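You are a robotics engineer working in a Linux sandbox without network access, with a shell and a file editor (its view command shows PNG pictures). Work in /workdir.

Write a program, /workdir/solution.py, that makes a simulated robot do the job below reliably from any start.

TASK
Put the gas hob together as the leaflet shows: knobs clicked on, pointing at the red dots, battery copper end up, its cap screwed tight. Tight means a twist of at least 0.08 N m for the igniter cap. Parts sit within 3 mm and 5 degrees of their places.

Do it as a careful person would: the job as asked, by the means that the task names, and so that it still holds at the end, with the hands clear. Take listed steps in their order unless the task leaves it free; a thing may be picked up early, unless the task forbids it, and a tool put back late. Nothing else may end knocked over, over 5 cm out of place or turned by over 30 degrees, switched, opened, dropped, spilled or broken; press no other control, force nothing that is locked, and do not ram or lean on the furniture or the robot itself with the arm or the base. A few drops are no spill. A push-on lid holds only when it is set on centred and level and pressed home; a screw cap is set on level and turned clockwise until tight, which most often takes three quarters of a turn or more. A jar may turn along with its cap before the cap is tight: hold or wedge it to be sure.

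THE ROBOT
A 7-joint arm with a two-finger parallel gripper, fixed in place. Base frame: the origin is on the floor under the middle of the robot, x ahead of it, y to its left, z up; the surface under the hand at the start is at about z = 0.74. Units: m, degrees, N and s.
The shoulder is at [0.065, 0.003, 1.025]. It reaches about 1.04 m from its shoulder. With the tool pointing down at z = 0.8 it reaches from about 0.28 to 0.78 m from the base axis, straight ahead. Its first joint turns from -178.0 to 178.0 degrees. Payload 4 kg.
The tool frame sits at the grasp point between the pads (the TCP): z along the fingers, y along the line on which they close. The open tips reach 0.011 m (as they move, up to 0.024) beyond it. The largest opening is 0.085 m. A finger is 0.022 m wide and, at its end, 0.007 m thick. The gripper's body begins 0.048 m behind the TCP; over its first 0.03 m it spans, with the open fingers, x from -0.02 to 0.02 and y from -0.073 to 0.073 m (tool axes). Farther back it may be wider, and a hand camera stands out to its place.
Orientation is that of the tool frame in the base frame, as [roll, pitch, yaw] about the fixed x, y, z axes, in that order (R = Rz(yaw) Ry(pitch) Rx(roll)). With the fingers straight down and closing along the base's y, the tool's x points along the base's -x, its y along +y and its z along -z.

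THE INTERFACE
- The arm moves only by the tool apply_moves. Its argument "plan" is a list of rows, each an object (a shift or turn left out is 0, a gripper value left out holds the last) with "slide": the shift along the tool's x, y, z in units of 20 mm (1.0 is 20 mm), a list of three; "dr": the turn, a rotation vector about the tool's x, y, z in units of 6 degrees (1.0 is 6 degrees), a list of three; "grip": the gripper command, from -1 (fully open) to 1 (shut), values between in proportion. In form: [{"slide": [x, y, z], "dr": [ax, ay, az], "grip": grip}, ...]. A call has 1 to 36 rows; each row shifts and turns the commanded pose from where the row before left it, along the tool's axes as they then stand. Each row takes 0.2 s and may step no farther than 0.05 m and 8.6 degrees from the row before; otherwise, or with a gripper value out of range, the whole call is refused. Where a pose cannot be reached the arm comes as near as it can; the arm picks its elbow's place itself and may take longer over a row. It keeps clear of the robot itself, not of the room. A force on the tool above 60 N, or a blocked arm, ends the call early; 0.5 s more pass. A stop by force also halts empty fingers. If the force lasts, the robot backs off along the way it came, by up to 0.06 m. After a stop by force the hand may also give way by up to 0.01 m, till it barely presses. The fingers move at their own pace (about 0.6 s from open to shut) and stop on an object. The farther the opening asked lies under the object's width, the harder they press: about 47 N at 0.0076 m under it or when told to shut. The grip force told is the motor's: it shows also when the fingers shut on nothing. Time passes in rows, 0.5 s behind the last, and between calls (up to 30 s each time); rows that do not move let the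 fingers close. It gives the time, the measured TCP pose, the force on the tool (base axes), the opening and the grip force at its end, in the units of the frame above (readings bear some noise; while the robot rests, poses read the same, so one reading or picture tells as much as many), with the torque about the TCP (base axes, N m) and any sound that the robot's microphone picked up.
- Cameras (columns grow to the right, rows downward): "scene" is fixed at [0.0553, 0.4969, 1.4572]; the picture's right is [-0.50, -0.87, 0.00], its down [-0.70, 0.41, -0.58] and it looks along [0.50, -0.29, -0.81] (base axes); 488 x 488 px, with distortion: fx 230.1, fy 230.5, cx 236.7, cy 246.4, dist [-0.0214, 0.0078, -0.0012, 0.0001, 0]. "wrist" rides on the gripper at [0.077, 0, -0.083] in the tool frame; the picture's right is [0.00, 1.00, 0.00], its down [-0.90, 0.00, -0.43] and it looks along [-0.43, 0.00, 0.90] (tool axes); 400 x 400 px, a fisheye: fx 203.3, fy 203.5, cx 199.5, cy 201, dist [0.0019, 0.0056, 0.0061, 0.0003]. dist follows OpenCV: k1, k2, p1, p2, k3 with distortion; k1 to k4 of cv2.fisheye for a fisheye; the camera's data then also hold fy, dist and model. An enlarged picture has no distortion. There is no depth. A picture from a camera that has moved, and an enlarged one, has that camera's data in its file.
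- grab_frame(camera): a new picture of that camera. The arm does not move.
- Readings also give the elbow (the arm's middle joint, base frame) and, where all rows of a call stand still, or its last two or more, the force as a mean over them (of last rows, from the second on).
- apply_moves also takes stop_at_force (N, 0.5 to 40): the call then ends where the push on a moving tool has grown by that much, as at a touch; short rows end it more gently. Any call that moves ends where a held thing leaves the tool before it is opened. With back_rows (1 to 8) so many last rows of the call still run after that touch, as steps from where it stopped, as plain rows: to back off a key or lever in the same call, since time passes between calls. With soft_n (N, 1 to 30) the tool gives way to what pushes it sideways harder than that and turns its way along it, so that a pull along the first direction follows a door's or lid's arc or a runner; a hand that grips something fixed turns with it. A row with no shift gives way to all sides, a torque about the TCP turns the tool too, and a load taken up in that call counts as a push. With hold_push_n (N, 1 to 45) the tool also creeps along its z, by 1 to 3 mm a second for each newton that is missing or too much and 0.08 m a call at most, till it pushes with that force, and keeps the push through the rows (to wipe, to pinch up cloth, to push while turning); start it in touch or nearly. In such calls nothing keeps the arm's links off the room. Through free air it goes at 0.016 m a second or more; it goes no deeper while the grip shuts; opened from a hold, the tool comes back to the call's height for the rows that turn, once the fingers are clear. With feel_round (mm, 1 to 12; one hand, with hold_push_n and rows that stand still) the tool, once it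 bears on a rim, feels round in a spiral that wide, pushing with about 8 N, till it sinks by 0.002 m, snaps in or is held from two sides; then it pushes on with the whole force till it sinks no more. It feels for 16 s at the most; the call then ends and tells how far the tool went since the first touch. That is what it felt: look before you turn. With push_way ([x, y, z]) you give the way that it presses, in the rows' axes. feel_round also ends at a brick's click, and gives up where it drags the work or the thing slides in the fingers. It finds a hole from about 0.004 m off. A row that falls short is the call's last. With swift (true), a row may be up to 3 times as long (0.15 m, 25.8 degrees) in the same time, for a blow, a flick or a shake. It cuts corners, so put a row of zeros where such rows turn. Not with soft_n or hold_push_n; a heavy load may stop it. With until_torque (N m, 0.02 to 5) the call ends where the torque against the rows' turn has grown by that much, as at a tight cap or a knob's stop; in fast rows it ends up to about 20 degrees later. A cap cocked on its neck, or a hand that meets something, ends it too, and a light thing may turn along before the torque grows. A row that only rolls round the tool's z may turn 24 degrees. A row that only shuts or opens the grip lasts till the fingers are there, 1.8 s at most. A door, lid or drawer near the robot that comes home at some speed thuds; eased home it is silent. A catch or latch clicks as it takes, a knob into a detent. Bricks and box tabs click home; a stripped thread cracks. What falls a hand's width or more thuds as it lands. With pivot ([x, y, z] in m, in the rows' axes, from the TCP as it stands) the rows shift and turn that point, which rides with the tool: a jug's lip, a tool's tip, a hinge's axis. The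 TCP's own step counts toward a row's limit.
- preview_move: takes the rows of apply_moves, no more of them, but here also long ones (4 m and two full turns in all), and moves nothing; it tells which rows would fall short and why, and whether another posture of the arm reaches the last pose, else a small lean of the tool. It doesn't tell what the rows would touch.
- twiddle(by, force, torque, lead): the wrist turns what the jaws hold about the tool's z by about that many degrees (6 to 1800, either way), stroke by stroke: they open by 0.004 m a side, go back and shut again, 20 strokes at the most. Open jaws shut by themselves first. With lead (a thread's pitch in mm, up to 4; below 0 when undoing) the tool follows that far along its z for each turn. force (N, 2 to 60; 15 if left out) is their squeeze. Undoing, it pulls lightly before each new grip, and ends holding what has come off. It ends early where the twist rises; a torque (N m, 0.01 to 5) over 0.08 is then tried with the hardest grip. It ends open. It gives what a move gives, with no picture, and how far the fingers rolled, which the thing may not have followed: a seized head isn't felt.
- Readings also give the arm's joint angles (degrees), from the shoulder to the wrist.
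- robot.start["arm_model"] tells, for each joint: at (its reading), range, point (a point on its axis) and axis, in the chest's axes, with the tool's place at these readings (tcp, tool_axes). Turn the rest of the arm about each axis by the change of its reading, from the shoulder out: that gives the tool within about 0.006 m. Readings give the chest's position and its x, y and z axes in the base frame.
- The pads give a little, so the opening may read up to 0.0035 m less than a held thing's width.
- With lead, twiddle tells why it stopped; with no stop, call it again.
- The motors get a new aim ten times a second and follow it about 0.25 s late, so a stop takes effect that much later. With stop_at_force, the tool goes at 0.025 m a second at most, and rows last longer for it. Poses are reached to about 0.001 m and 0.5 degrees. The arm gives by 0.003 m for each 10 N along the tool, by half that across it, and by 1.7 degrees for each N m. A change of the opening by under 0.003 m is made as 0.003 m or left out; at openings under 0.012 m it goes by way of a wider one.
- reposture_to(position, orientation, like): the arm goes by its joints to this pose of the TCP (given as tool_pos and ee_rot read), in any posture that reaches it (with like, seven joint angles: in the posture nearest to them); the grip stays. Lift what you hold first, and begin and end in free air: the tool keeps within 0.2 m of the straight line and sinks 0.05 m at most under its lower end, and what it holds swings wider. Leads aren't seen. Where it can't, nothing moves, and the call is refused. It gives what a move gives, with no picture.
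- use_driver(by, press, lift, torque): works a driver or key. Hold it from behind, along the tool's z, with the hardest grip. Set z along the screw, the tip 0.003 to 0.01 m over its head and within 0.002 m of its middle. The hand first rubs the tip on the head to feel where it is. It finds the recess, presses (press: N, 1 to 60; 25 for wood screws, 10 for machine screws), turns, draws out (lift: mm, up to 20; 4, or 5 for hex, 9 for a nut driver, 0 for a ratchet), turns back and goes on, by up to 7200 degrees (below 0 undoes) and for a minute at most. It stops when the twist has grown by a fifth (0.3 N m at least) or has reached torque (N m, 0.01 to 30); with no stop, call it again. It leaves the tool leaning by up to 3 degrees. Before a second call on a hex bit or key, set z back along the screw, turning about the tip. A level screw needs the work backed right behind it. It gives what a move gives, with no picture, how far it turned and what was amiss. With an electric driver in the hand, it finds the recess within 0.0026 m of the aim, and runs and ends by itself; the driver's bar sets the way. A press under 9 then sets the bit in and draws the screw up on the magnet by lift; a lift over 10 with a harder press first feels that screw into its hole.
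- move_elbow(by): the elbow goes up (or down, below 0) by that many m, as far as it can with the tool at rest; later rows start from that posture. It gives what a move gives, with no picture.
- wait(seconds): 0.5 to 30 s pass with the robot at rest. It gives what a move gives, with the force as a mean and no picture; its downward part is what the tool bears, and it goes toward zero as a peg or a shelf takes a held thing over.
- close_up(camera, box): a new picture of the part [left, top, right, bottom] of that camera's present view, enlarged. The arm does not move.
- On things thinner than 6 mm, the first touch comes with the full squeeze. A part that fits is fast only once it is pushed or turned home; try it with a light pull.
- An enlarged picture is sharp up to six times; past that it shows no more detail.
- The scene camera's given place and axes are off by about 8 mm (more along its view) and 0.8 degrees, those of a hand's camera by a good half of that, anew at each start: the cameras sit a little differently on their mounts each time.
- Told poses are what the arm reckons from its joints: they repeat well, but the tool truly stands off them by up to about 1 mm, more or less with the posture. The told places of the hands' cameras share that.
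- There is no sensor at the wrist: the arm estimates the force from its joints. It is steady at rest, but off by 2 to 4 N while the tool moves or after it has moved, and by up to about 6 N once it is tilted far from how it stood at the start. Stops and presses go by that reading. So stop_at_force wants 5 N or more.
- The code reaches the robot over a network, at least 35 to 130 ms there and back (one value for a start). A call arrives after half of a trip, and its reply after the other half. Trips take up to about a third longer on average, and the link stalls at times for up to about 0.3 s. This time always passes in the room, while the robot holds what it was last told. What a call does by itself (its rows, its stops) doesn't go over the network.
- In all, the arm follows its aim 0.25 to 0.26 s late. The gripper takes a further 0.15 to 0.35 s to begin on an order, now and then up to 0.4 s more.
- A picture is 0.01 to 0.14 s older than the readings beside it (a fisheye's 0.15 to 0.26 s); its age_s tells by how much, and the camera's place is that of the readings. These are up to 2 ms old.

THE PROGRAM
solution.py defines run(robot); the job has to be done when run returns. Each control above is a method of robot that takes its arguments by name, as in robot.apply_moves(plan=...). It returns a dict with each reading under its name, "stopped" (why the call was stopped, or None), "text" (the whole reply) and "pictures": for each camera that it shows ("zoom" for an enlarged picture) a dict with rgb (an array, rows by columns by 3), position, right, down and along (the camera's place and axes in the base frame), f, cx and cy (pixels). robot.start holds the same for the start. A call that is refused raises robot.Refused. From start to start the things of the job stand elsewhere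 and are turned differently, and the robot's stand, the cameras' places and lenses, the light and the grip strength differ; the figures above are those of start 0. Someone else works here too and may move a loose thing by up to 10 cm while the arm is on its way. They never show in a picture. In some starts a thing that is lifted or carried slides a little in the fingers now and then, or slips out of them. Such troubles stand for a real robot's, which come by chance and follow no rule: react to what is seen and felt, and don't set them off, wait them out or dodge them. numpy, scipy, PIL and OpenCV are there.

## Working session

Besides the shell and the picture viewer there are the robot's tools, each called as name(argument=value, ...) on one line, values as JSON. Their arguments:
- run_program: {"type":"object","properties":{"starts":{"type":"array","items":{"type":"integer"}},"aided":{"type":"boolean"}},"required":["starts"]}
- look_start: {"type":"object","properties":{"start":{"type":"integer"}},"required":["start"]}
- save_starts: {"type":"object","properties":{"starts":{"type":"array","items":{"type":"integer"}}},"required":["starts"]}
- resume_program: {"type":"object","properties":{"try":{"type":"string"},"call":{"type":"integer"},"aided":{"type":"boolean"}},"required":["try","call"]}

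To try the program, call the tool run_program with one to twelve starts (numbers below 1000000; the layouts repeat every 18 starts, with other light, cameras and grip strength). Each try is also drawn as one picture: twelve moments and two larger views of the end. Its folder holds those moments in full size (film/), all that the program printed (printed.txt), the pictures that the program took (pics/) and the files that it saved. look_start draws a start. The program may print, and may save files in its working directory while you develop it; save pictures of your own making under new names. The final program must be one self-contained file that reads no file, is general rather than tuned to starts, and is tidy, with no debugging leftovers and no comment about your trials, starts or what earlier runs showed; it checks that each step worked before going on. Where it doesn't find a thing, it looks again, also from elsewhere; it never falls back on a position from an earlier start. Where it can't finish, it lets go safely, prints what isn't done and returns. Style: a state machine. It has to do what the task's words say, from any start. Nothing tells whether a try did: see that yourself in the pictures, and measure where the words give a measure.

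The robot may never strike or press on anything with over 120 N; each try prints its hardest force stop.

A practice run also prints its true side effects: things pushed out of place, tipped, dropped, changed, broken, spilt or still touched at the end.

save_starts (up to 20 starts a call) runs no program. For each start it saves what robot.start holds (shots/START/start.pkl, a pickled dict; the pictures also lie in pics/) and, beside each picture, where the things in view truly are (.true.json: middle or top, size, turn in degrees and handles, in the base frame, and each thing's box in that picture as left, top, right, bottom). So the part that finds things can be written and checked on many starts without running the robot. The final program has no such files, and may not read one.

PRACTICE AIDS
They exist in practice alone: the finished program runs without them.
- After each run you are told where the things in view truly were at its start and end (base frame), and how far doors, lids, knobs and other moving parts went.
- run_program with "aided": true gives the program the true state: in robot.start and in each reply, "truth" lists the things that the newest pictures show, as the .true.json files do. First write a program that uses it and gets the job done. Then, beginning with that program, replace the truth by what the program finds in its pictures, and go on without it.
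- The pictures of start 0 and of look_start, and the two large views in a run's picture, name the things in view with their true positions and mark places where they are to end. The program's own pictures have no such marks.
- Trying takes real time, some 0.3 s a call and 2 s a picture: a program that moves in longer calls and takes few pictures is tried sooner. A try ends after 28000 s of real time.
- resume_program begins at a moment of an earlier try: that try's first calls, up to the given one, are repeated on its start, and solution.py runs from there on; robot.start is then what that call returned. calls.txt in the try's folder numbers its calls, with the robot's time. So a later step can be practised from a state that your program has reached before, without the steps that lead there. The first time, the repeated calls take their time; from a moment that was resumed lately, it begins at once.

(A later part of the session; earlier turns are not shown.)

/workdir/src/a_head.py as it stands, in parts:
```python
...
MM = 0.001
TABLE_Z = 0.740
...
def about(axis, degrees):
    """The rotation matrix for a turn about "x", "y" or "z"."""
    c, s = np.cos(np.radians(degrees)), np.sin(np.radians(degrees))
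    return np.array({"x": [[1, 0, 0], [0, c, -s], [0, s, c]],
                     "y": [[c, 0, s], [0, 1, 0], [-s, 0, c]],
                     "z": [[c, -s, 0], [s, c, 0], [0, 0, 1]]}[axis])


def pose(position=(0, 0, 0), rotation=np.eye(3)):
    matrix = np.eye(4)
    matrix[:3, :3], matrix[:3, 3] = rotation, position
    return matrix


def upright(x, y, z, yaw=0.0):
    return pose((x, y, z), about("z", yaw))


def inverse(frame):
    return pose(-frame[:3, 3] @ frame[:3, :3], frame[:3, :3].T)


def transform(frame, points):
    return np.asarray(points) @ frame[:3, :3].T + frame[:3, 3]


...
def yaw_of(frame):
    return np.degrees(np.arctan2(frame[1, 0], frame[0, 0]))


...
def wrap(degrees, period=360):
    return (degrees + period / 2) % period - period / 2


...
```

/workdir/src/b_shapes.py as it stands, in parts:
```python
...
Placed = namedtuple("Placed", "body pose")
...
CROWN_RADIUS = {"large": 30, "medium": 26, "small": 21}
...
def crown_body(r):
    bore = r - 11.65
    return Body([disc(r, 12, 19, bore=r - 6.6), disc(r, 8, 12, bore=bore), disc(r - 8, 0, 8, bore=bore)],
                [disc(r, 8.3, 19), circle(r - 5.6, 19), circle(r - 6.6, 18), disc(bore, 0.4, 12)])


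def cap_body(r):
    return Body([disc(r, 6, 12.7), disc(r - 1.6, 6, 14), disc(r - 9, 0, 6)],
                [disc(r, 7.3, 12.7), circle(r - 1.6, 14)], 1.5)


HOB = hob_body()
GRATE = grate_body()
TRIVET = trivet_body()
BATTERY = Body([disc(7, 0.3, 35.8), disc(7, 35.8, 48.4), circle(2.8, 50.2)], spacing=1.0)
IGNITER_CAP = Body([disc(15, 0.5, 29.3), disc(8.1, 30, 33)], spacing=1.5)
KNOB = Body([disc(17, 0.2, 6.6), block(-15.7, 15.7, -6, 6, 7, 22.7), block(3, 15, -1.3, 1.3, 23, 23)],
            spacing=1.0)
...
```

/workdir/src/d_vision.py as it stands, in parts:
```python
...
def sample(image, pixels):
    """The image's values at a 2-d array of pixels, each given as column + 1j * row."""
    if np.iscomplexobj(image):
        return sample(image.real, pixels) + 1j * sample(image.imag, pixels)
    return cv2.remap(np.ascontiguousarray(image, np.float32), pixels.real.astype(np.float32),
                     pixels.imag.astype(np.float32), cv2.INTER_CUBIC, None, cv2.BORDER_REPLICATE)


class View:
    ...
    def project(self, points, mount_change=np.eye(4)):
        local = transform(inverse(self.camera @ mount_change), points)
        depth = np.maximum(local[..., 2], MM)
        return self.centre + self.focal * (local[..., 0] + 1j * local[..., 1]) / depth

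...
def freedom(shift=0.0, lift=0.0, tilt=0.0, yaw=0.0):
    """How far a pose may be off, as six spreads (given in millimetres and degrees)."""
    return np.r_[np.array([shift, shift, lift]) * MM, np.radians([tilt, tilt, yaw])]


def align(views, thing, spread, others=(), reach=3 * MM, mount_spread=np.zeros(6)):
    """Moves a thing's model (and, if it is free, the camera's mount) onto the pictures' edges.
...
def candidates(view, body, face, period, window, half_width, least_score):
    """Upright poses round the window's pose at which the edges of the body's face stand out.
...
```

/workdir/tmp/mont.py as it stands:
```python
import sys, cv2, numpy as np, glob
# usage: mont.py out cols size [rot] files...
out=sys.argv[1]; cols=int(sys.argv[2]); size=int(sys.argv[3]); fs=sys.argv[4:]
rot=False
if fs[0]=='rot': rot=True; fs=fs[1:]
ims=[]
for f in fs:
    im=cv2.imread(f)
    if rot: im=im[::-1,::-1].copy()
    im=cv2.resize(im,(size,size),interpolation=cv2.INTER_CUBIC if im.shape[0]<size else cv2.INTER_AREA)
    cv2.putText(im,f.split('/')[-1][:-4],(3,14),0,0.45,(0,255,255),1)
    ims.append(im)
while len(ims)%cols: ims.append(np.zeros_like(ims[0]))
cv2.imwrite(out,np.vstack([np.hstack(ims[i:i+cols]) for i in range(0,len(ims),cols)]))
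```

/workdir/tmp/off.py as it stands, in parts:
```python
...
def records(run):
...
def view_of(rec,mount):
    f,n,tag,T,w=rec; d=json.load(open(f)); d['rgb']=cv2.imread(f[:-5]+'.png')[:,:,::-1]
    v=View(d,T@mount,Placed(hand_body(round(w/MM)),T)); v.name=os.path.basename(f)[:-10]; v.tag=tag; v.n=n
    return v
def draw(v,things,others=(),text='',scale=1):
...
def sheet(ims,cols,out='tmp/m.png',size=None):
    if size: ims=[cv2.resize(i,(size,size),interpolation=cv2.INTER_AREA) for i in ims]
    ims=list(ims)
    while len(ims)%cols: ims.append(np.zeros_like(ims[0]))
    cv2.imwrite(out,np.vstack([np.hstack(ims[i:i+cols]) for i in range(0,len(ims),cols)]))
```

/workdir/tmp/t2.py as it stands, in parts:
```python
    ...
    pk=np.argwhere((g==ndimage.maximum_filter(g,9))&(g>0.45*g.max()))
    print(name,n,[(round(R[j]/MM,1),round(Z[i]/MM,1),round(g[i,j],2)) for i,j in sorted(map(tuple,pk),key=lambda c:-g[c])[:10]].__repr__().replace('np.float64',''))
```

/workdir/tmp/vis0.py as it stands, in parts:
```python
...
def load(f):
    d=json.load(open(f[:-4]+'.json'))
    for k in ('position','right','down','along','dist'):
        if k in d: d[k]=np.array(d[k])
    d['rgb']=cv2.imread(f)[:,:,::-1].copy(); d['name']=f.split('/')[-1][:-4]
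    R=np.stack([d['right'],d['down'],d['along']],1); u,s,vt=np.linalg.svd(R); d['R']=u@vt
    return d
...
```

View /workdir/tmp/m.png

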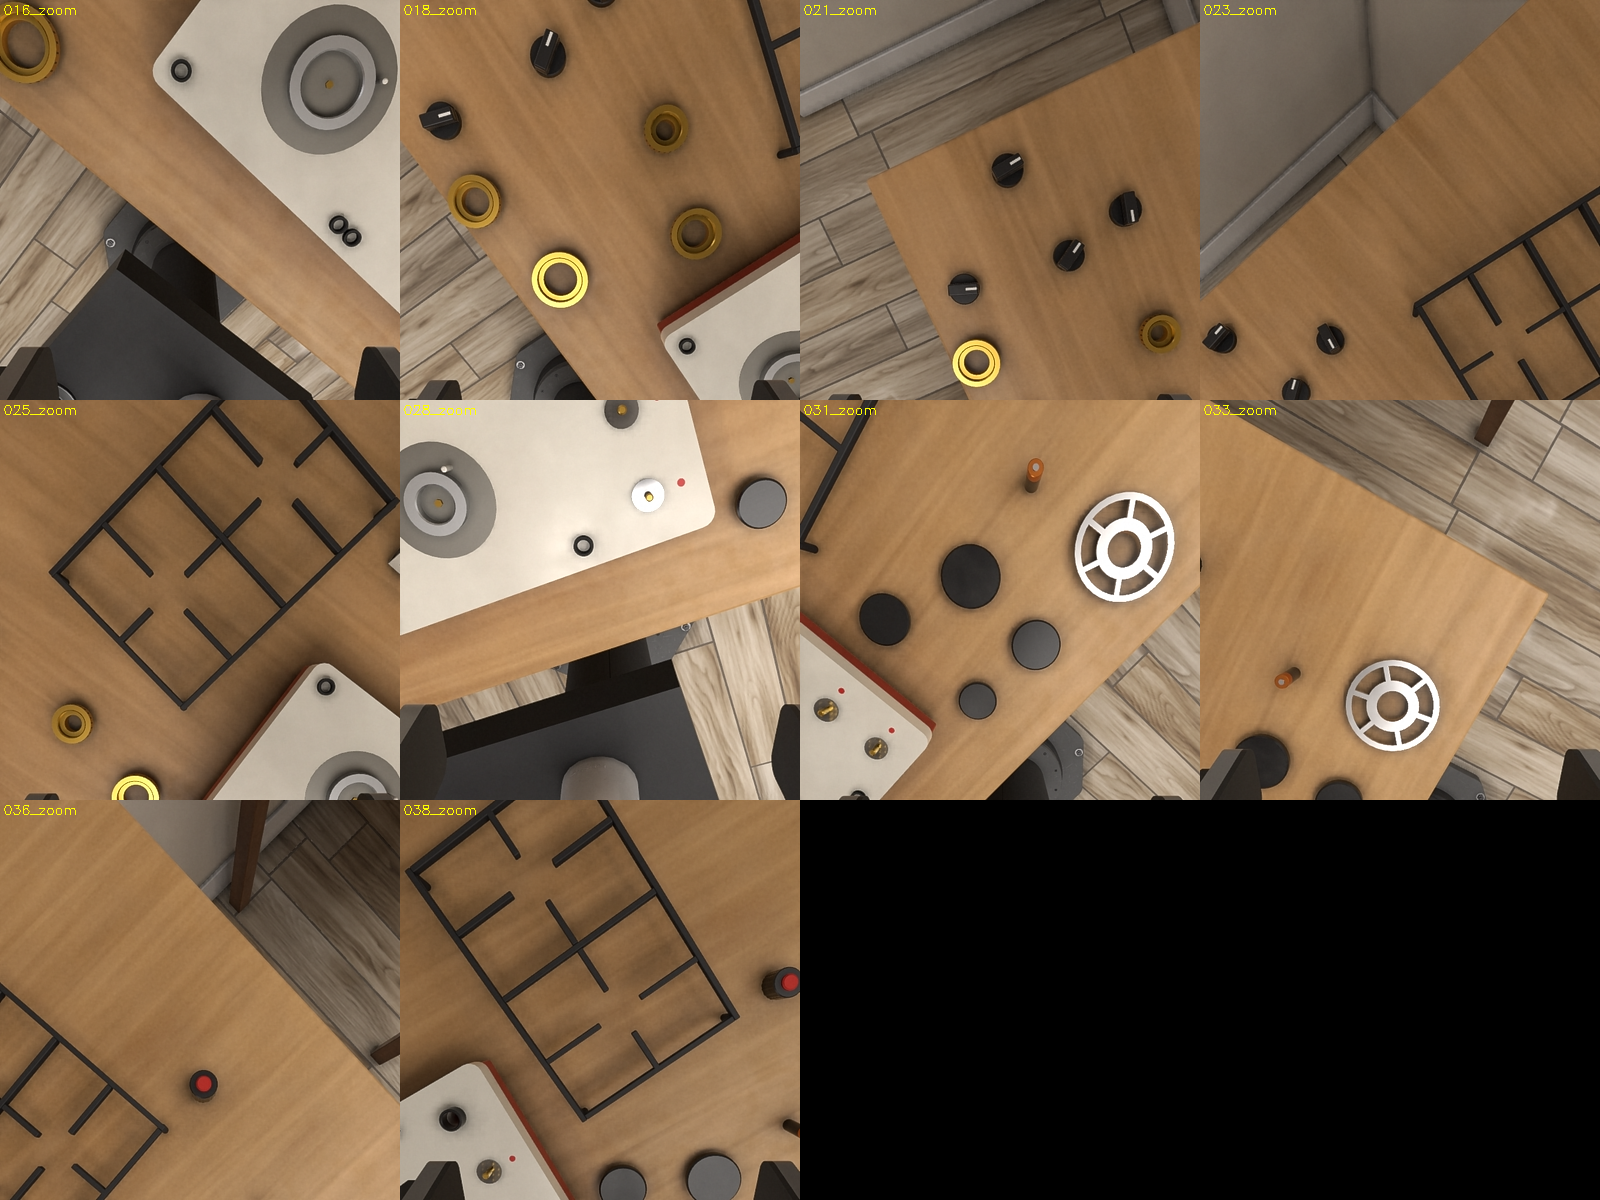

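```bash
cd /workdir; F=""; for r in runs/014_start7 runs/015_start21 runs/015_start23 runs/015_start24 runs/015_start26 runs/015_start27 runs/015_start30 runs/015_start32 runs/015_start35; do F="$F $(ls $r/pics/*zoom.png | tail -10 | sed -n '2p;7p;9p;10p')"; done; python tmp/mont.py tmp/m.png 8 240 $F
```

```text
(no output)
```

View /workdir/tmp/m.png

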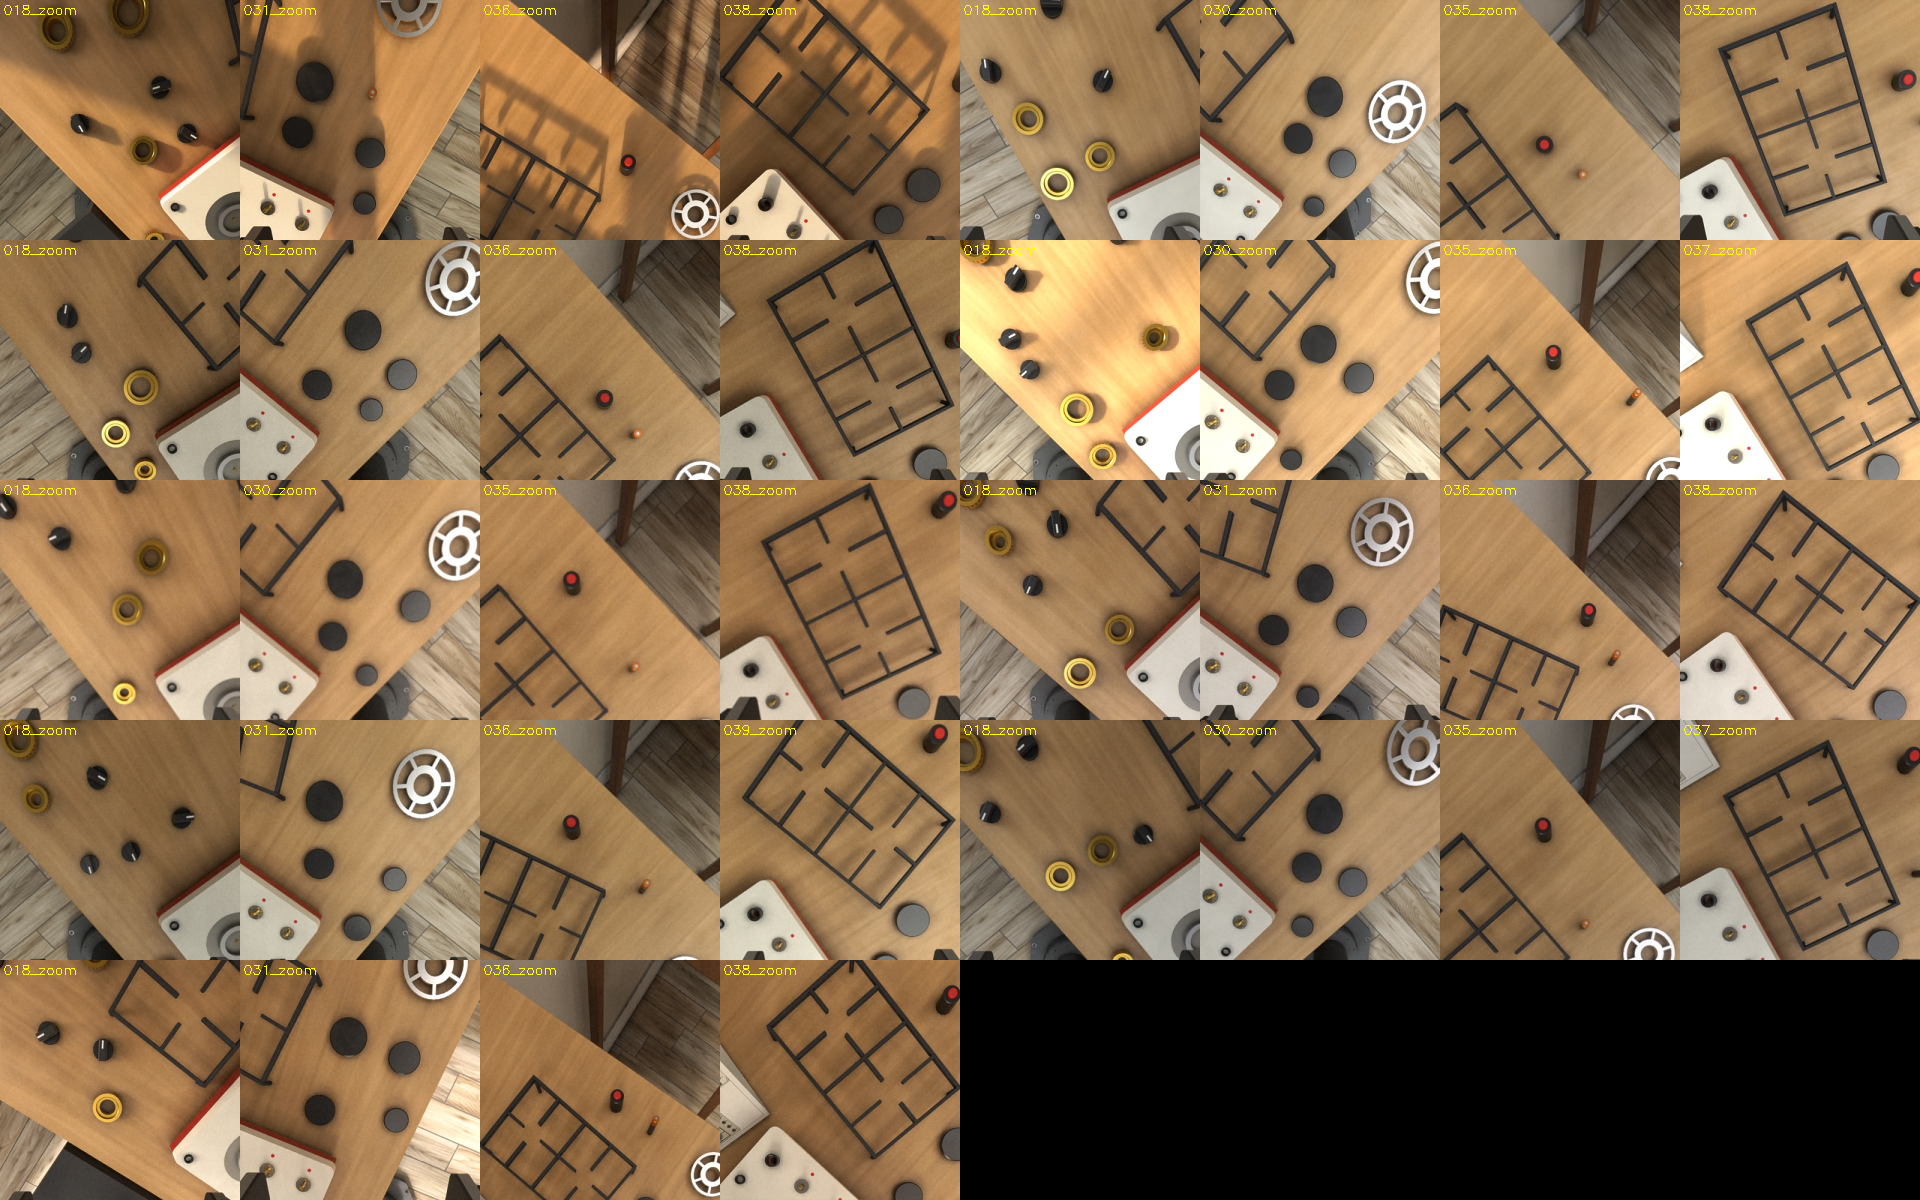

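```bash
cd /workdir; python - <<'E'
import json,glob
for s in (1,7):
    seen={}
    for f in glob.glob(f'shots/{s}/pics/*.true.json'):
        d=json.load(open(f)); print(f,[ (t['name'],t.get('centre'),t.get('yaw')) for t in d['things']] if isinstance(d,dict) else d[:2])
E
cat > tmp/det0.py <<'E'
exec(open('/workdir/tmp/off.py').read())
import pickle
def truth(start):
    out={}
    for f in glob.glob(f'/workdir/shots/{start%18}/pics/*.true.json'):
        for t in json.load(open(f))['things']: out[t['name']]=t
    return out
KINDS={**{f'crown {s}':(crown_body(r),19,0) for s,r in CROWN_RADIUS.items()},**{f'cap {s}':(cap_body(r+1),13.3,0) for s,r in CROWN_RADIUS.items()},
 'battery':(BATTERY,49.3,0),'igniter':(IGNITER_CAP,31.2,0),'knob':(KNOB,6.6,0),'grate':(GRATE,42,180),'trivet':(TRIVET,12,60)}
E
```

```text
shots/1/pics/000_wrist.true.json [('large burner crown', [0.284, 0.404, 0.749], -46.0), ('large burner cap', [0.418, -0.344, 0.747], -88.0), ('medium burner crown', [0.259, 0.519, 0.749], -146.0), ('medium burner cap', [0.459, -0.25, 0.747], -93.0), ('small burner crown', [0.456, 0.466, 0.749], -155.0), ('small burner cap', [0.326, -0.25, 0.747], -137.0), ('medium burner crown', [0.43, 0.363, 0.749], -50.0), ('medium burner cap', [0.32, -0.34, 0.747], 31.0), ('pan grate', [0.698, 0.447, 0.761], -99.0), ('pan grate', [0.705, -0.334, 0.761], -85.0), ('coffee pot trivet', [0.32, -0.468, 0.746], 68.0), ('igniter battery', [0.429, -0.448, 0.765], -2.0), ('hob knob', [0.279, 0.599, 0.751], -20.0), ('hob knob', [0.474, 0.605, 0.751], -103.0), ('hob knob', [0.374, 0.694, 0.751], 6.0), ('hob knob', [0.399, 0.585, 0.751], 32.0)]
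shots/1/pics/000_scene.true.json [('large burner crown', [0.284, 0.404, 0.749], -46.0), ('large burner cap', [0.418, -0.344, 0.747], -88.0), ('medium burner crown', [0.259, 0.519, 0.749], -146.0), ('medium burner cap', [0.459, -0.25, 0.747], -93.0), ('small burner crown', [0.456, 0.466, 0.749], -155.0), ('small burner cap', [0.326, -0.25, 0.747], -137.0), ('medium burner crown', [0.43, 0.363, 0.749], -50.0), ('medium burner cap', [0.32, -0.34, 0.747], 31.0), ('pan grate', [0.698, 0.447, 0.761], -99.0), ('pan grate', [0.705, -0.334, 0.761], -85.0), ('coffee pot trivet', [0.32, -0.468, 0.746], 68.0), ('igniter battery', [0.429, -0.448, 0.765], -2.0), ('hob knob', [0.279, 0.599, 0.751], -20.0), ('hob knob', [0.474, 0.605, 0.751], -103.0), ('hob knob', [0.374, 0.694, 0.751], 6.0), ('hob knob', [0.399, 0.585, 0.751], 32.0)]
shots/7/pics/000_wrist.true.json [('large burner crown', [0.438, 0.412, 0.749], -52.0), ('large burner cap', [0.414, -0.517, 0.747], -86.0), ('medium burner crown', [0.339, 0.468, 0.749], -11.0), ('medium burner cap', [0.407, -0.43, 0.747], -97.0), ('small burner crown', [0.225, 0.075, 0.749], 76.0), ('small burner cap', [0.242, -0.367, 0.747], -91.0), ('medium burner crown', [0.327, 0.241, 0.749], 163.0), ('medium burner cap', [0.278, -0.457, 0.747], -162.0), ('pan grate', [0.65, 0.366, 0.761], 166.0), ('pan grate', [0.641, -0.487, 0.761], -83.0), ('coffee pot trivet', [0.335, -0.69, 0.746], 87.0), ('hob knob', [0.27, 0.352, 0.751], -102.0), ('hob knob', [0.407, 0.21, 0.751], -70.0), ('hob knob', [0.393, 0.539, 0.751], 58.0), ('hob knob', [0.414, 0.302, 0.751], 154.0), ('igniter cap', [0.506, -0.681, 0.757], 91.0)]
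shots/7/pics/000_scene.true.json [('large burner crown', [0.438, 0.412, 0.749], -52.0), ('large burner cap', [0.414, -0.517, 0.747], -86.0), ('medium burner crown', [0.339, 0.468, 0.749], -11.0), ('medium burner cap', [0.407, -0.43, 0.747], -97.0), ('small burner crown', [0.225, 0.075, 0.749], 76.0), ('small burner cap', [0.242, -0.367, 0.747], -91.0), ('medium burner crown', [0.327, 0.241, 0.749], 163.0), ('medium burner cap', [0.278, -0.457, 0.747], -162.0), ('pan grate', [0.65, 0.366, 0.761], 166.0), ('pan grate', [0.641, -0.487, 0.761], -83.0), ('coffee pot trivet', [0.335, -0.69, 0.746], 87.0), ('hob knob', [0.27, 0.352, 0.751], -102.0), ('hob knob', [0.407, 0.21, 0.751], -70.0), ('hob knob', [0.393, 0.539, 0.751], 58.0), ('hob knob', [0.414, 0.302, 0.751], 154.0), ('igniter cap', [0.506, -0.681, 0.757], 91.0)]
```

```bash
cd /workdir; cat > tmp/det0.py <<'E'
exec(open('/workdir/tmp/off.py').read())
import pickle
NAMES={'pan grate':'grate','coffee pot trivet':'trivet','igniter battery':'battery','hob knob':'knob','igniter cap':'igniter'}
def truth(start):
    out=[]
    for f in glob.glob(f'/workdir/shots/{start%18}/pics/*.true.json'):
        for t in json.load(open(f))['things']:
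            n=t['name']; w=n.split(); n=NAMES.get(n) or f'{w[-1]} {w[0]}'
            e=(n,tuple(t['centre'][:2]),t['yaw'])
            if e not in out: out.append(e)
    return out
def survey_runs():
    for run in sorted(glob.glob('/workdir/runs/01[45]_start*')):
        c=np.load(run+'/cal.npz'); vs=[view_of(r,c['mount']) for r in records(run) if r[2]=='tile']
        yield int(run.split('start')[1]),c['hob'],vs
def ground(v,z):
    c=v.camera; d=c[:3,:3]@[(200-v.centre.real)/v.focal,(200-v.centre.imag)/v.focal,1]; return c[:3,3]+d*(z-c[2,3])/d[2]
E
cat > tmp/det1.py <<'E'
exec(open('/workdir/tmp/det0.py').read())
KINDS={**{f'crown {s}':(crown_body(r),19,0) for s,r in CROWN_RADIUS.items()},**{f'cap {s}':(cap_body(r+1),13.3,0) for s,r in CROWN_RADIUS.items()},
 'battery':(BATTERY,49.3,0),'igniter':(IGNITER_CAP,31.2,0),'knob':(KNOB,6.6,0),'grate':(GRATE,42,180),'trivet':(TRIVET,12,60)}
rows=[]
for s,hob,vs in survey_runs():
    T=truth(s); t0=time.time()
    for i,v in enumerate(vs):
        w=pose(ground(v,TABLE_Z))
        for k,(b,face,per) in KINDS.items():
            for c in candidates(v,b,face*MM,per,w,0.3,0.25):
                f=align([v],Placed(b,c),freedom(3,0,0,3 if per else 0),[Placed(HOB,hob)])
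                d=min([np.linalg.norm(f.pose[:2,3]-p) for n,p,y in T if n==k] or [9])
                near=min([(np.linalg.norm(f.pose[:2,3]-p),n) for n,p,y in T])
                rows.append((s,i,k,f.pose,f.support,f.shown,d,near))
    print(s,time.time()-t0,len(rows),flush=True)
pickle.dump(rows,open('/workdir/tmp/det1.pkl','wb'))
E
OMP_NUM_THREADS=1 python tmp/det1.py
```

```text
0 30.968594312667847 572
7 24.48319721221924 1145
19 29.50179386138916 1709
21 28.281907081604004 2270
23 27.07128095626831 2840
24 25.170369386672974 3410
26 22.396170377731323 3975
27 26.658501148223877 4544
30 26.65958333015442 5105
32 26.76009202003479 5673
35 25.016641855239868 6244
```

```bash
cd /workdir; cat > tmp/det2.py <<'E'
exec(open('/workdir/tmp/det0.py').read())
rows=pickle.load(open('/workdir/tmp/det1.pkl','rb'))
for k in sorted({r[2] for r in rows}):
    R=[r for r in rows if r[2]==k]
    tr=[r for r in R if r[6]<0.005]; fa=[r for r in R if r[6]>=0.005 and r[5]>0.6]
    best={}
    for r in tr:
        key=(r[0],round(r[3][0,3]/0.02),round(r[3][1,3]/0.02),r[7][1]); key=(r[0],min((np.linalg.norm(r[3][:2,3]-p),p) for n,p,y in truth(r[0]))[1])
        best[key]=max(best.get(key,0),r[4]*min(r[5]/0.8,1))
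    need=sum(n==k for s in {r[0] for r in rows} for n,p,y in truth(s))
    print(k,'found',len(best),'of',need,'worst',np.round(sorted(best.values())[:5],2),'err',np.round(np.percentile([r[6]*1000 for r in tr],[50,95]),1))
    print('    false',[(round(r[4],2),r[0],r[7][1] if r[7][0]<0.04 else tuple(np.round(r[3][:2,3],2).tolist())) for r in sorted(fa,key=lambda r:-r[4])[:8]])
E
python tmp/det2.py | sed 's/np.float64//g'
```

```text
battery found 10 of 10 worst [0.9  0.91 0.93 0.93 0.94] err [1. 4.]
    false [((0.88), 7, (0.32, -0.54)), ((0.86), 7, (0.32, -0.54)), ((0.66), 26, 'crown medium'), ((0.63), 35, 'knob'), ((0.63), 0, (0.58, -0.49)), ((0.63), 24, 'knob'), ((0.63), 0, 'knob'), ((0.61), 35, 'knob')]
cap large found 11 of 11 worst [0.63 0.7  0.7  0.73 0.73] err [0.9 1.9]
    false [((0.83), 35, 'crown large'), ((0.81), 21, 'crown large'), ((0.81), 27, 'crown large'), ((0.81), 19, 'crown large'), ((0.79), 0, 'crown large'), ((0.79), 24, 'crown large'), ((0.78), 7, 'crown large'), ((0.76), 32, 'crown large')]
cap medium found 22 of 22 worst [0.68 0.7  0.72 0.73 0.73] err [0.9 4.3]
    false [((0.82), 24, 'crown medium'), ((0.81), 0, 'crown medium'), ((0.8), 23, 'crown medium'), ((0.79), 27, 'crown medium'), ((0.78), 21, 'crown medium'), ((0.78), 19, 'crown medium'), ((0.77), 32, 'crown medium'), ((0.77), 35, 'crown medium')]
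cap small found 11 of 11 worst [0.81 0.83 0.83 0.83 0.84] err [0.8 1.5]
    false [((0.81), 19, 'crown small'), ((0.79), 0, 'crown small'), ((0.74), 35, 'crown large'), ((0.73), 23, 'crown small'), ((0.73), 0, 'crown large'), ((0.72), 35, 'crown small'), ((0.72), 27, 'crown large'), ((0.72), 27, 'crown small')]
crown large found 9 of 11 worst [0.77 0.8  0.82 0.84 0.84] err [0.9 1.9]
    false [((0.52), 24, 'crown medium'), ((0.52), 24, 'crown large'), ((0.5), 23, 'crown large'), ((0.48), 24, 'crown medium'), ((0.46), 21, (-0.06, 0.17)), ((0.46), 23, 'crown medium'), ((0.46), 35, 'crown medium'), ((0.46), 35, 'crown medium')]
crown medium found 20 of 22 worst [0.74 0.79 0.8  0.8  0.8 ] err [0.7 1.9]
    false [((0.58), 27, 'crown large'), ((0.56), 19, 'crown large'), ((0.56), 35, 'crown large'), ((0.55), 27, 'crown large'), ((0.55), 0, 'crown large'), ((0.54), 23, 'crown large'), ((0.54), 7, 'crown large'), ((0.53), 21, 'crown medium')]
crown small found 11 of 11 worst [0.76 0.78 0.8  0.82 0.84] err [0.9 1.8]
    false [((0.61), 21, 'crown medium'), ((0.61), 23, (0.59, -0.52)), ((0.61), 24, 'crown medium'), ((0.58), 0, (0.59, -0.49)), ((0.57), 23, 'crown medium'), ((0.56), 19, 'crown medium'), ((0.56), 32, 'crown medium'), ((0.56), 24, 'crown medium')]
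grate found 22 of 22 worst [0.6  0.66 0.76 0.76 0.76] err [1.1 3. ]
    false [((0.64), 0, (0.47, -0.34)), ((0.64), 0, (0.47, 0.43)), ((0.55), 32, (0.52, -0.33)), ((0.54), 23, (0.49, -0.37)), ((0.53), 23, (0.75, 0.49)), ((0.53), 27, (0.55, -0.5)), ((0.52), 7, 'grate'), ((0.49), 26, (0.49, -0.34))]
igniter found 1 of 1 worst [0.99] err [0.6 1. ]
    false [((1.0), 27, (0.64, -0.69)), ((1.0), 30, (0.7, -0.6)), ((1.0), 35, (0.54, -0.81)), ((0.99), 24, (0.71, -0.61)), ((0.99), 32, (0.73, -0.55)), ((0.98), 26, (0.7, -0.55)), ((0.95), 21, (0.58, -0.46)), ((0.95), 23, (0.58, -0.52))]
knob found 44 of 44 worst [0.44 0.48 0.48 0.48 0.49] err [1.  2.6]
    false [((0.64), 23, 'trivet'), ((0.62), 30, 'trivet'), ((0.61), 21, (0.05, 0.36)), ((0.6), 23, (0.22, 0.58)), ((0.59), 24, 'trivet'), ((0.59), 0, (0.22, 0.57)), ((0.59), 32, 'trivet'), ((0.57), 21, (0.17, 0.6))]
trivet found 11 of 11 worst [0.81 0.89 0.89 0.89 0.9 ] err [0.9 2. ]
    false [((0.31), 21, (-0.05, 0.17)), ((0.28), 24, 'crown medium'), ((0.25), 19, (0.06, -0.0)), ((0.25), 27, 'crown medium'), ((0.25), 24, 'crown medium'), ((0.24), 24, 'crown medium'), ((0.24), 21, 'crown medium'), ((0.23), 7, 'crown large')]
```

```bash
cd /workdir; cat > tmp/det3.py <<'E'
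exec(open('/workdir/tmp/det0.py').read())
rows=pickle.load(open('/workdir/tmp/det1.pkl','rb'))
V={s:(hob,vs) for s,hob,vs in survey_runs()}
def ring(r,z): return np.array([about('z',a)@[r,0,z] for a in range(0,360,20)])*MM
def col(v,P,pts): return sample(v.rgb,v.project(transform(P,pts))[None])[0]
def tint(c): return (c[...,0]-c[...,2])/(c[...,0]+c[...,2]+20)
def red(c): return (c[...,0]-c[...,1])/(c[...,0]+c[...,1]+20)
def pointer(v,P):
    yaws=np.arange(0,360,5); off=np.array([(a,b,0) for a in np.arange(-2,2.1,1) for b in np.arange(-2,2.1,1)])*MM
    pts=np.array([[(x,y,23) for x in (5,7,9,11,13)] for y in (-3.8,0,3.8)])*MM
    g=np.array([pts@about('z',a).T for a in yaws])[:,None]+off[None,:,None,None]+P[:3,3]
    b=sample(v.rgb[...,2],v.project(g).reshape(len(yaws),-1)).reshape(g.shape[:-1])
    sc=((b[:,:,1]-np.maximum(b[:,:,0],b[:,:,2]))/(b[:,:,1]+20)).mean(-1)
    i,j=np.unravel_index(sc.argmax(),sc.shape)
    return upright(*(P[:3,3]+off[j]),yaws[i]),sc[i,j]
for s in V:
    T=truth(s)
    for n,p,y in T:
        if n.startswith('crown') and not any(r[0]==s and r[2]==n and np.linalg.norm(r[3][:2,3]-p)<0.005 for r in rows): print('missed',s,n,p,transform(inverse(V[s][0]),[*p,0])[:2])
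def stat(name,tr,fa):
    f=lambda a:np.round(np.percentile(a,[0,5,50,95,100]),2) if len(a) else None
    print(name,'true',f(tr),'false',f(fa))
good=lambda r:r[5]>0.7
for k,pts in (('cap medium',np.r_[ring(22,14),ring(10,14)]),('crown medium',ring(23,19)),('igniter',ring(4,33)),('battery',ring(5,48.4)),('trivet',ring(22,12))):
    R=[r for r in rows if r[2]==k and good(r) and r[4]>0.5]
    istrue=lambda r:r[6]<0.003 or (k in('igniter','battery') and r[4]>0.85)
    C=[col(V[r[0]][1][r[1]],r[3],pts) for r in R]
    for nm,fn in (('tint',lambda c:np.median(tint(c))),('tint90',lambda c:np.percentile(tint(c),90)),('red',lambda c:np.median(red(c))),('lum',lambda c:np.median(c)),('cv',lambda c:c[:,1].std()/c[:,1].mean())):
        stat(k+' '+nm,[fn(c) for c,r in zip(C,R) if istrue(r)],[fn(c) for c,r in zip(C,R) if not istrue(r)])
tr=[];fa=[];ye=[];su=[];sf=[]
for r in rows:
    if r[2]=='knob' and good(r):
        v=V[r[0]][1][r[1]]; P,sc=pointer(v,r[3]); f=align([v],Placed(KNOB,P),freedom(2,0,0,5),reach=2*MM)
        if r[6]<0.005:
            tr.append(sc); su.append(f.support); y=min((np.linalg.norm(P[:2,3]-p),y) for n,p,y in truth(r[0]))[1]; ye.append(wrap(yaw_of(f.pose)-y))
        else: fa.append(sc); sf.append(f.support)
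stat('knob stripe',tr,fa); stat('support',su,sf); print(np.round(np.percentile(ye,[0,5,50,95,100]),1)); print(sorted([(round(float(a),2),round(float(b),2)) for a,b in zip(fa,sf)])[-10:])
E
python tmp/det3.py
```

```text
missed 7 crown medium (0.327, 0.241) [-0.1224  0.3416]
missed 23 crown large (0.371, 0.39) [-0.1293  0.3399]
missed 24 crown large (0.358, 0.338) [-0.1921  0.3376]
missed 26 crown medium (0.369, 0.428) [-0.1316  0.378 ]
cap medium tint true [-0.01 -0.01  0.03  0.08  0.1 ] false [0.03 0.25 0.43 0.53 0.54]
cap medium tint90 true [-0.01  0.    0.04  0.1   0.12] false [0.2  0.46 0.55 0.72 0.77]
cap medium red true [-0.01 -0.    0.01  0.04  0.05] false [0.02 0.07 0.12 0.15 0.17]
cap medium lum true [ 24.56  33.47  55.93 103.04 113.97] false [ 36.01  38.27  73.44 110.09 121.39]
cap medium cv true [0.02 0.03 0.08 0.12 0.15] false [0.2  0.26 0.4  0.59 0.61]
crown medium tint true [0.25 0.3  0.51 0.55 0.59] false [0.23 0.28 0.49 0.58 0.61]
crown medium tint90 true [0.31 0.38 0.52 0.57 0.61] false [0.25 0.32 0.6  0.72 0.75]
crown medium red true [0.01 0.02 0.13 0.15 0.17] false [0.04 0.06 0.12 0.16 0.17]
crown medium lum true [ 70.02  72.92 110.69 241.19 249.07] false [ 43.25  46.97  95.24 186.72 228.06]
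crown medium cv true [0.02 0.03 0.08 0.14 0.14] false [0.13 0.15 0.29 0.35 0.4 ]
igniter tint true [0.53 0.55 0.58 0.66 0.67] false [0.15 0.16 0.25 0.36 0.47]
igniter tint90 true [0.53 0.56 0.59 0.68 0.69] false [0.17 0.18 0.29 0.58 0.68]
igniter red true [0.5  0.51 0.53 0.59 0.59] false [0.07 0.07 0.11 0.16 0.22]
igniter lum true [34.97 39.55 46.58 63.76 63.91] false [ 24.19  26.27  48.97  82.21 114.3 ]
igniter cv true [0.01 0.01 0.05 0.06 0.06] false [0.03 0.04 0.16 0.35 0.5 ]
battery tint true [0.52 0.52 0.59 0.62 0.62] false [0.02 0.03 0.22 0.62 0.7 ]
battery tint90 true [0.53 0.54 0.62 0.67 0.71] false [0.07 0.09 0.26 0.71 0.78]
battery red true [0.23 0.23 0.27 0.28 0.3 ] false [0.   0.02 0.1  0.52 0.54]
battery lum true [ 56.2   64.11  76.79 113.76 132.05] false [ 30.01  31.79  51.95  92.8  123.52]
battery cv true [0.02 0.03 0.04 0.04 0.05] false [0.04 0.05 0.23 0.81 0.82]
trivet tint true [-0.01 -0.    0.02  0.08  0.09] false None
trivet tint90 true [-0.01  0.    0.03  0.09  0.1 ] false None
trivet red true [-0.01 -0.    0.    0.03  0.04] false None
trivet lum true [ 86.15  98.37 220.96 254.98 254.99] false None
trivet cv true [0.   0.   0.08 0.18 0.19] false None
knob stripe true [0.63 0.67 0.74 0.78 0.79] false [0.01 0.03 0.07 0.26 0.67]
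support true [0.63 0.7  0.82 0.9  0.94] false [0.07 0.14 0.33 0.49 0.62]
[-3.7 -2.1  0.1  1.9  4.9]
[(0.39, 0.34), (0.39, 0.39), (0.39, 0.48), (0.42, 0.4), (0.49, 0.43), (0.53, 0.43), (0.55, 0.44), (0.61, 0.39), (0.63, 0.39), (0.67, 0.61)]
```

```bash
cd /workdir; grep -o "q \[.*\]" runs/015_start35/log.txt | head -40 | tr '\n' ' '; python - <<'E'
exec(open('/workdir/tmp/det0.py').read())
H={}
for s in range(18):
    T=truth(s); g=[p for n,p,y in T if n=='grate']
    print(s,[(n[:3]+n.split()[-1][0],int(p[0]*1000),int(p[1]*1000)) for n,p,y in T if p[1]>-0.1 and n!='grate' and p[0]<0.32])
E
```

```text
q [-2, 9, -2, 90, 0, 74, 0] q [-18, 11, 10, 108, -3, 46, 4] q [20, 22, 32, 109, -2, 51, -81] q [-14, 19, 10, 115, -6, 37, 6] q [-60, 36, -20, 83, 2, 61, 81] q [-46, 3, -17, 97, 1, 80, -1] q [-11, 6, -51, 96, 5, 80, -6] q [18, 20, -58, 86, 20, 76, -18] q [15, 35, -45, 63, 29, 76, -17] q [-8, 26, -43, 75, 20, 75, -15] q [-69, 2, -3, 99, 0, 78, 0] q [-71, 28, -6, 64, 4, 73, -2] q [-76, 24, -4, 73, 2, 61, -1] q [-62, 25, -8, 73, 5, 60, -3] q [-56, 26, -13, 71, 7, 63, -5] 0 [('crol', 282, 378), ('cros', 281, 263), ('knok', 275, 599)]
1 [('crol', 284, 404), ('crom', 259, 519), ('knok', 279, 599)]
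2 [('crol', 275, 228), ('crom', 263, 428), ('cros', 270, 319), ('knok', 285, 580)]
3 [('crol', 226, 419), ('crom', 237, 541), ('cros', 221, 214), ('crom', 317, 428), ('knok', 217, 636)]
4 [('crol', 223, 271), ('crom', 224, 386), ('knok', 294, 515)]
5 [('crom', 286, 345), ('cros', 291, 251), ('crom', 280, 102), ('knok', 318, 496)]
6 []
7 [('cros', 225, 75), ('knok', 270, 352)]
8 [('crol', 284, 141), ('cros', 277, 303), ('knok', 300, 670)]
9 []
10 [('crom', 305, 425), ('cros', 300, 179)]
11 [('crol', 238, 444), ('crom', 228, 270), ('knok', 300, 622), ('knok', 274, 535)]
12 [('cros', 305, 537), ('crom', 286, 128), ('knok', 304, 402)]
13 [('crol', 276, 198), ('cros', 283, 308), ('knok', 307, 576)]
14 []
15 [('knok', 274, 468)]
16 []
17 [('crom', 287, 193)]
```

```bash
cd /workdir; cat > tmp/det4.py <<'E'
exec(open('/workdir/tmp/det0.py').read())
V={s:(hob,vs) for s,hob,vs in survey_runs()}
ims=[]
for s,r,p in ((7,26,(0.327,0.241)),(23,30,(0.371,0.39)),(24,30,(0.358,0.338)),(26,26,(0.369,0.428))):
    v=V[s][1][1]; b=crown_body(r); P=upright(*p,TABLE_Z)
    print(s,[np.round(c[:2,3],3).tolist() for c in candidates(v,b,19*MM,0,pose(ground(v,TABLE_Z)),0.3,0.25)])
    print('  local',[np.round(c[:2,3],3).tolist() for c in candidates(v,b,19*MM,0,P,0.05,0.1)])
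    f=align([v],Placed(b,P),freedom(3)); print(f.support,f.shown,f.pose[:2,3])
    c=v.project(P[:3,3]); x,y=int(c.real),int(c.imag); im=draw(v,[Placed(b,f.pose)],scale=4); ims.append(im[4*y-200:4*y+200,4*x-200:4*x+200]); ims.append(cv2.resize(v.rgb[y-50:y+50,x-50:x+50,::-1].astype(np.uint8),None,fx=4,fy=4))
sheet(ims,4)
E
python tmp/det4.py
```

```text
7 [[0.338, 0.469], [0.331, 0.239], [0.433, 0.41], [0.412, 0.301], [0.406, 0.211], [0.229, 0.082]]
  local [[0.327, 0.242], [0.304, 0.197], [0.377, 0.245], [0.312, 0.291], [0.356, 0.201], [0.284, 0.256]]
0.9161290322580645 1.0 [0.3272 0.2412]
23 [[0.289, 0.348], [0.376, 0.392], [0.291, 0.252], [0.211, 0.302], [0.433, 0.167], [0.214, 0.35]]
  local [[0.371, 0.389], [0.325, 0.361], [0.351, 0.34], [0.395, 0.342]]
0.8194070080862533 1.0 [0.3708 0.39  ]
24 [[0.335, 0.238], [0.362, 0.334], [0.539, 0.339], [0.422, 0.624], [0.26, 0.244], [0.41, 0.225]]
  local [[0.357, 0.338], [0.313, 0.308], [0.312, 0.368], [0.407, 0.369]]
0.8064516129032258 1.0 [0.358  0.3377]
26 [[0.447, 0.473], [0.28, 0.304], [0.373, 0.427], [0.343, 0.578], [0.3, 0.662], [0.436, 0.161]]
  local [[0.369, 0.429], [0.371, 0.381], [0.352, 0.385]]
0.8067796610169492 1.0 [0.3691 0.4279]
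```

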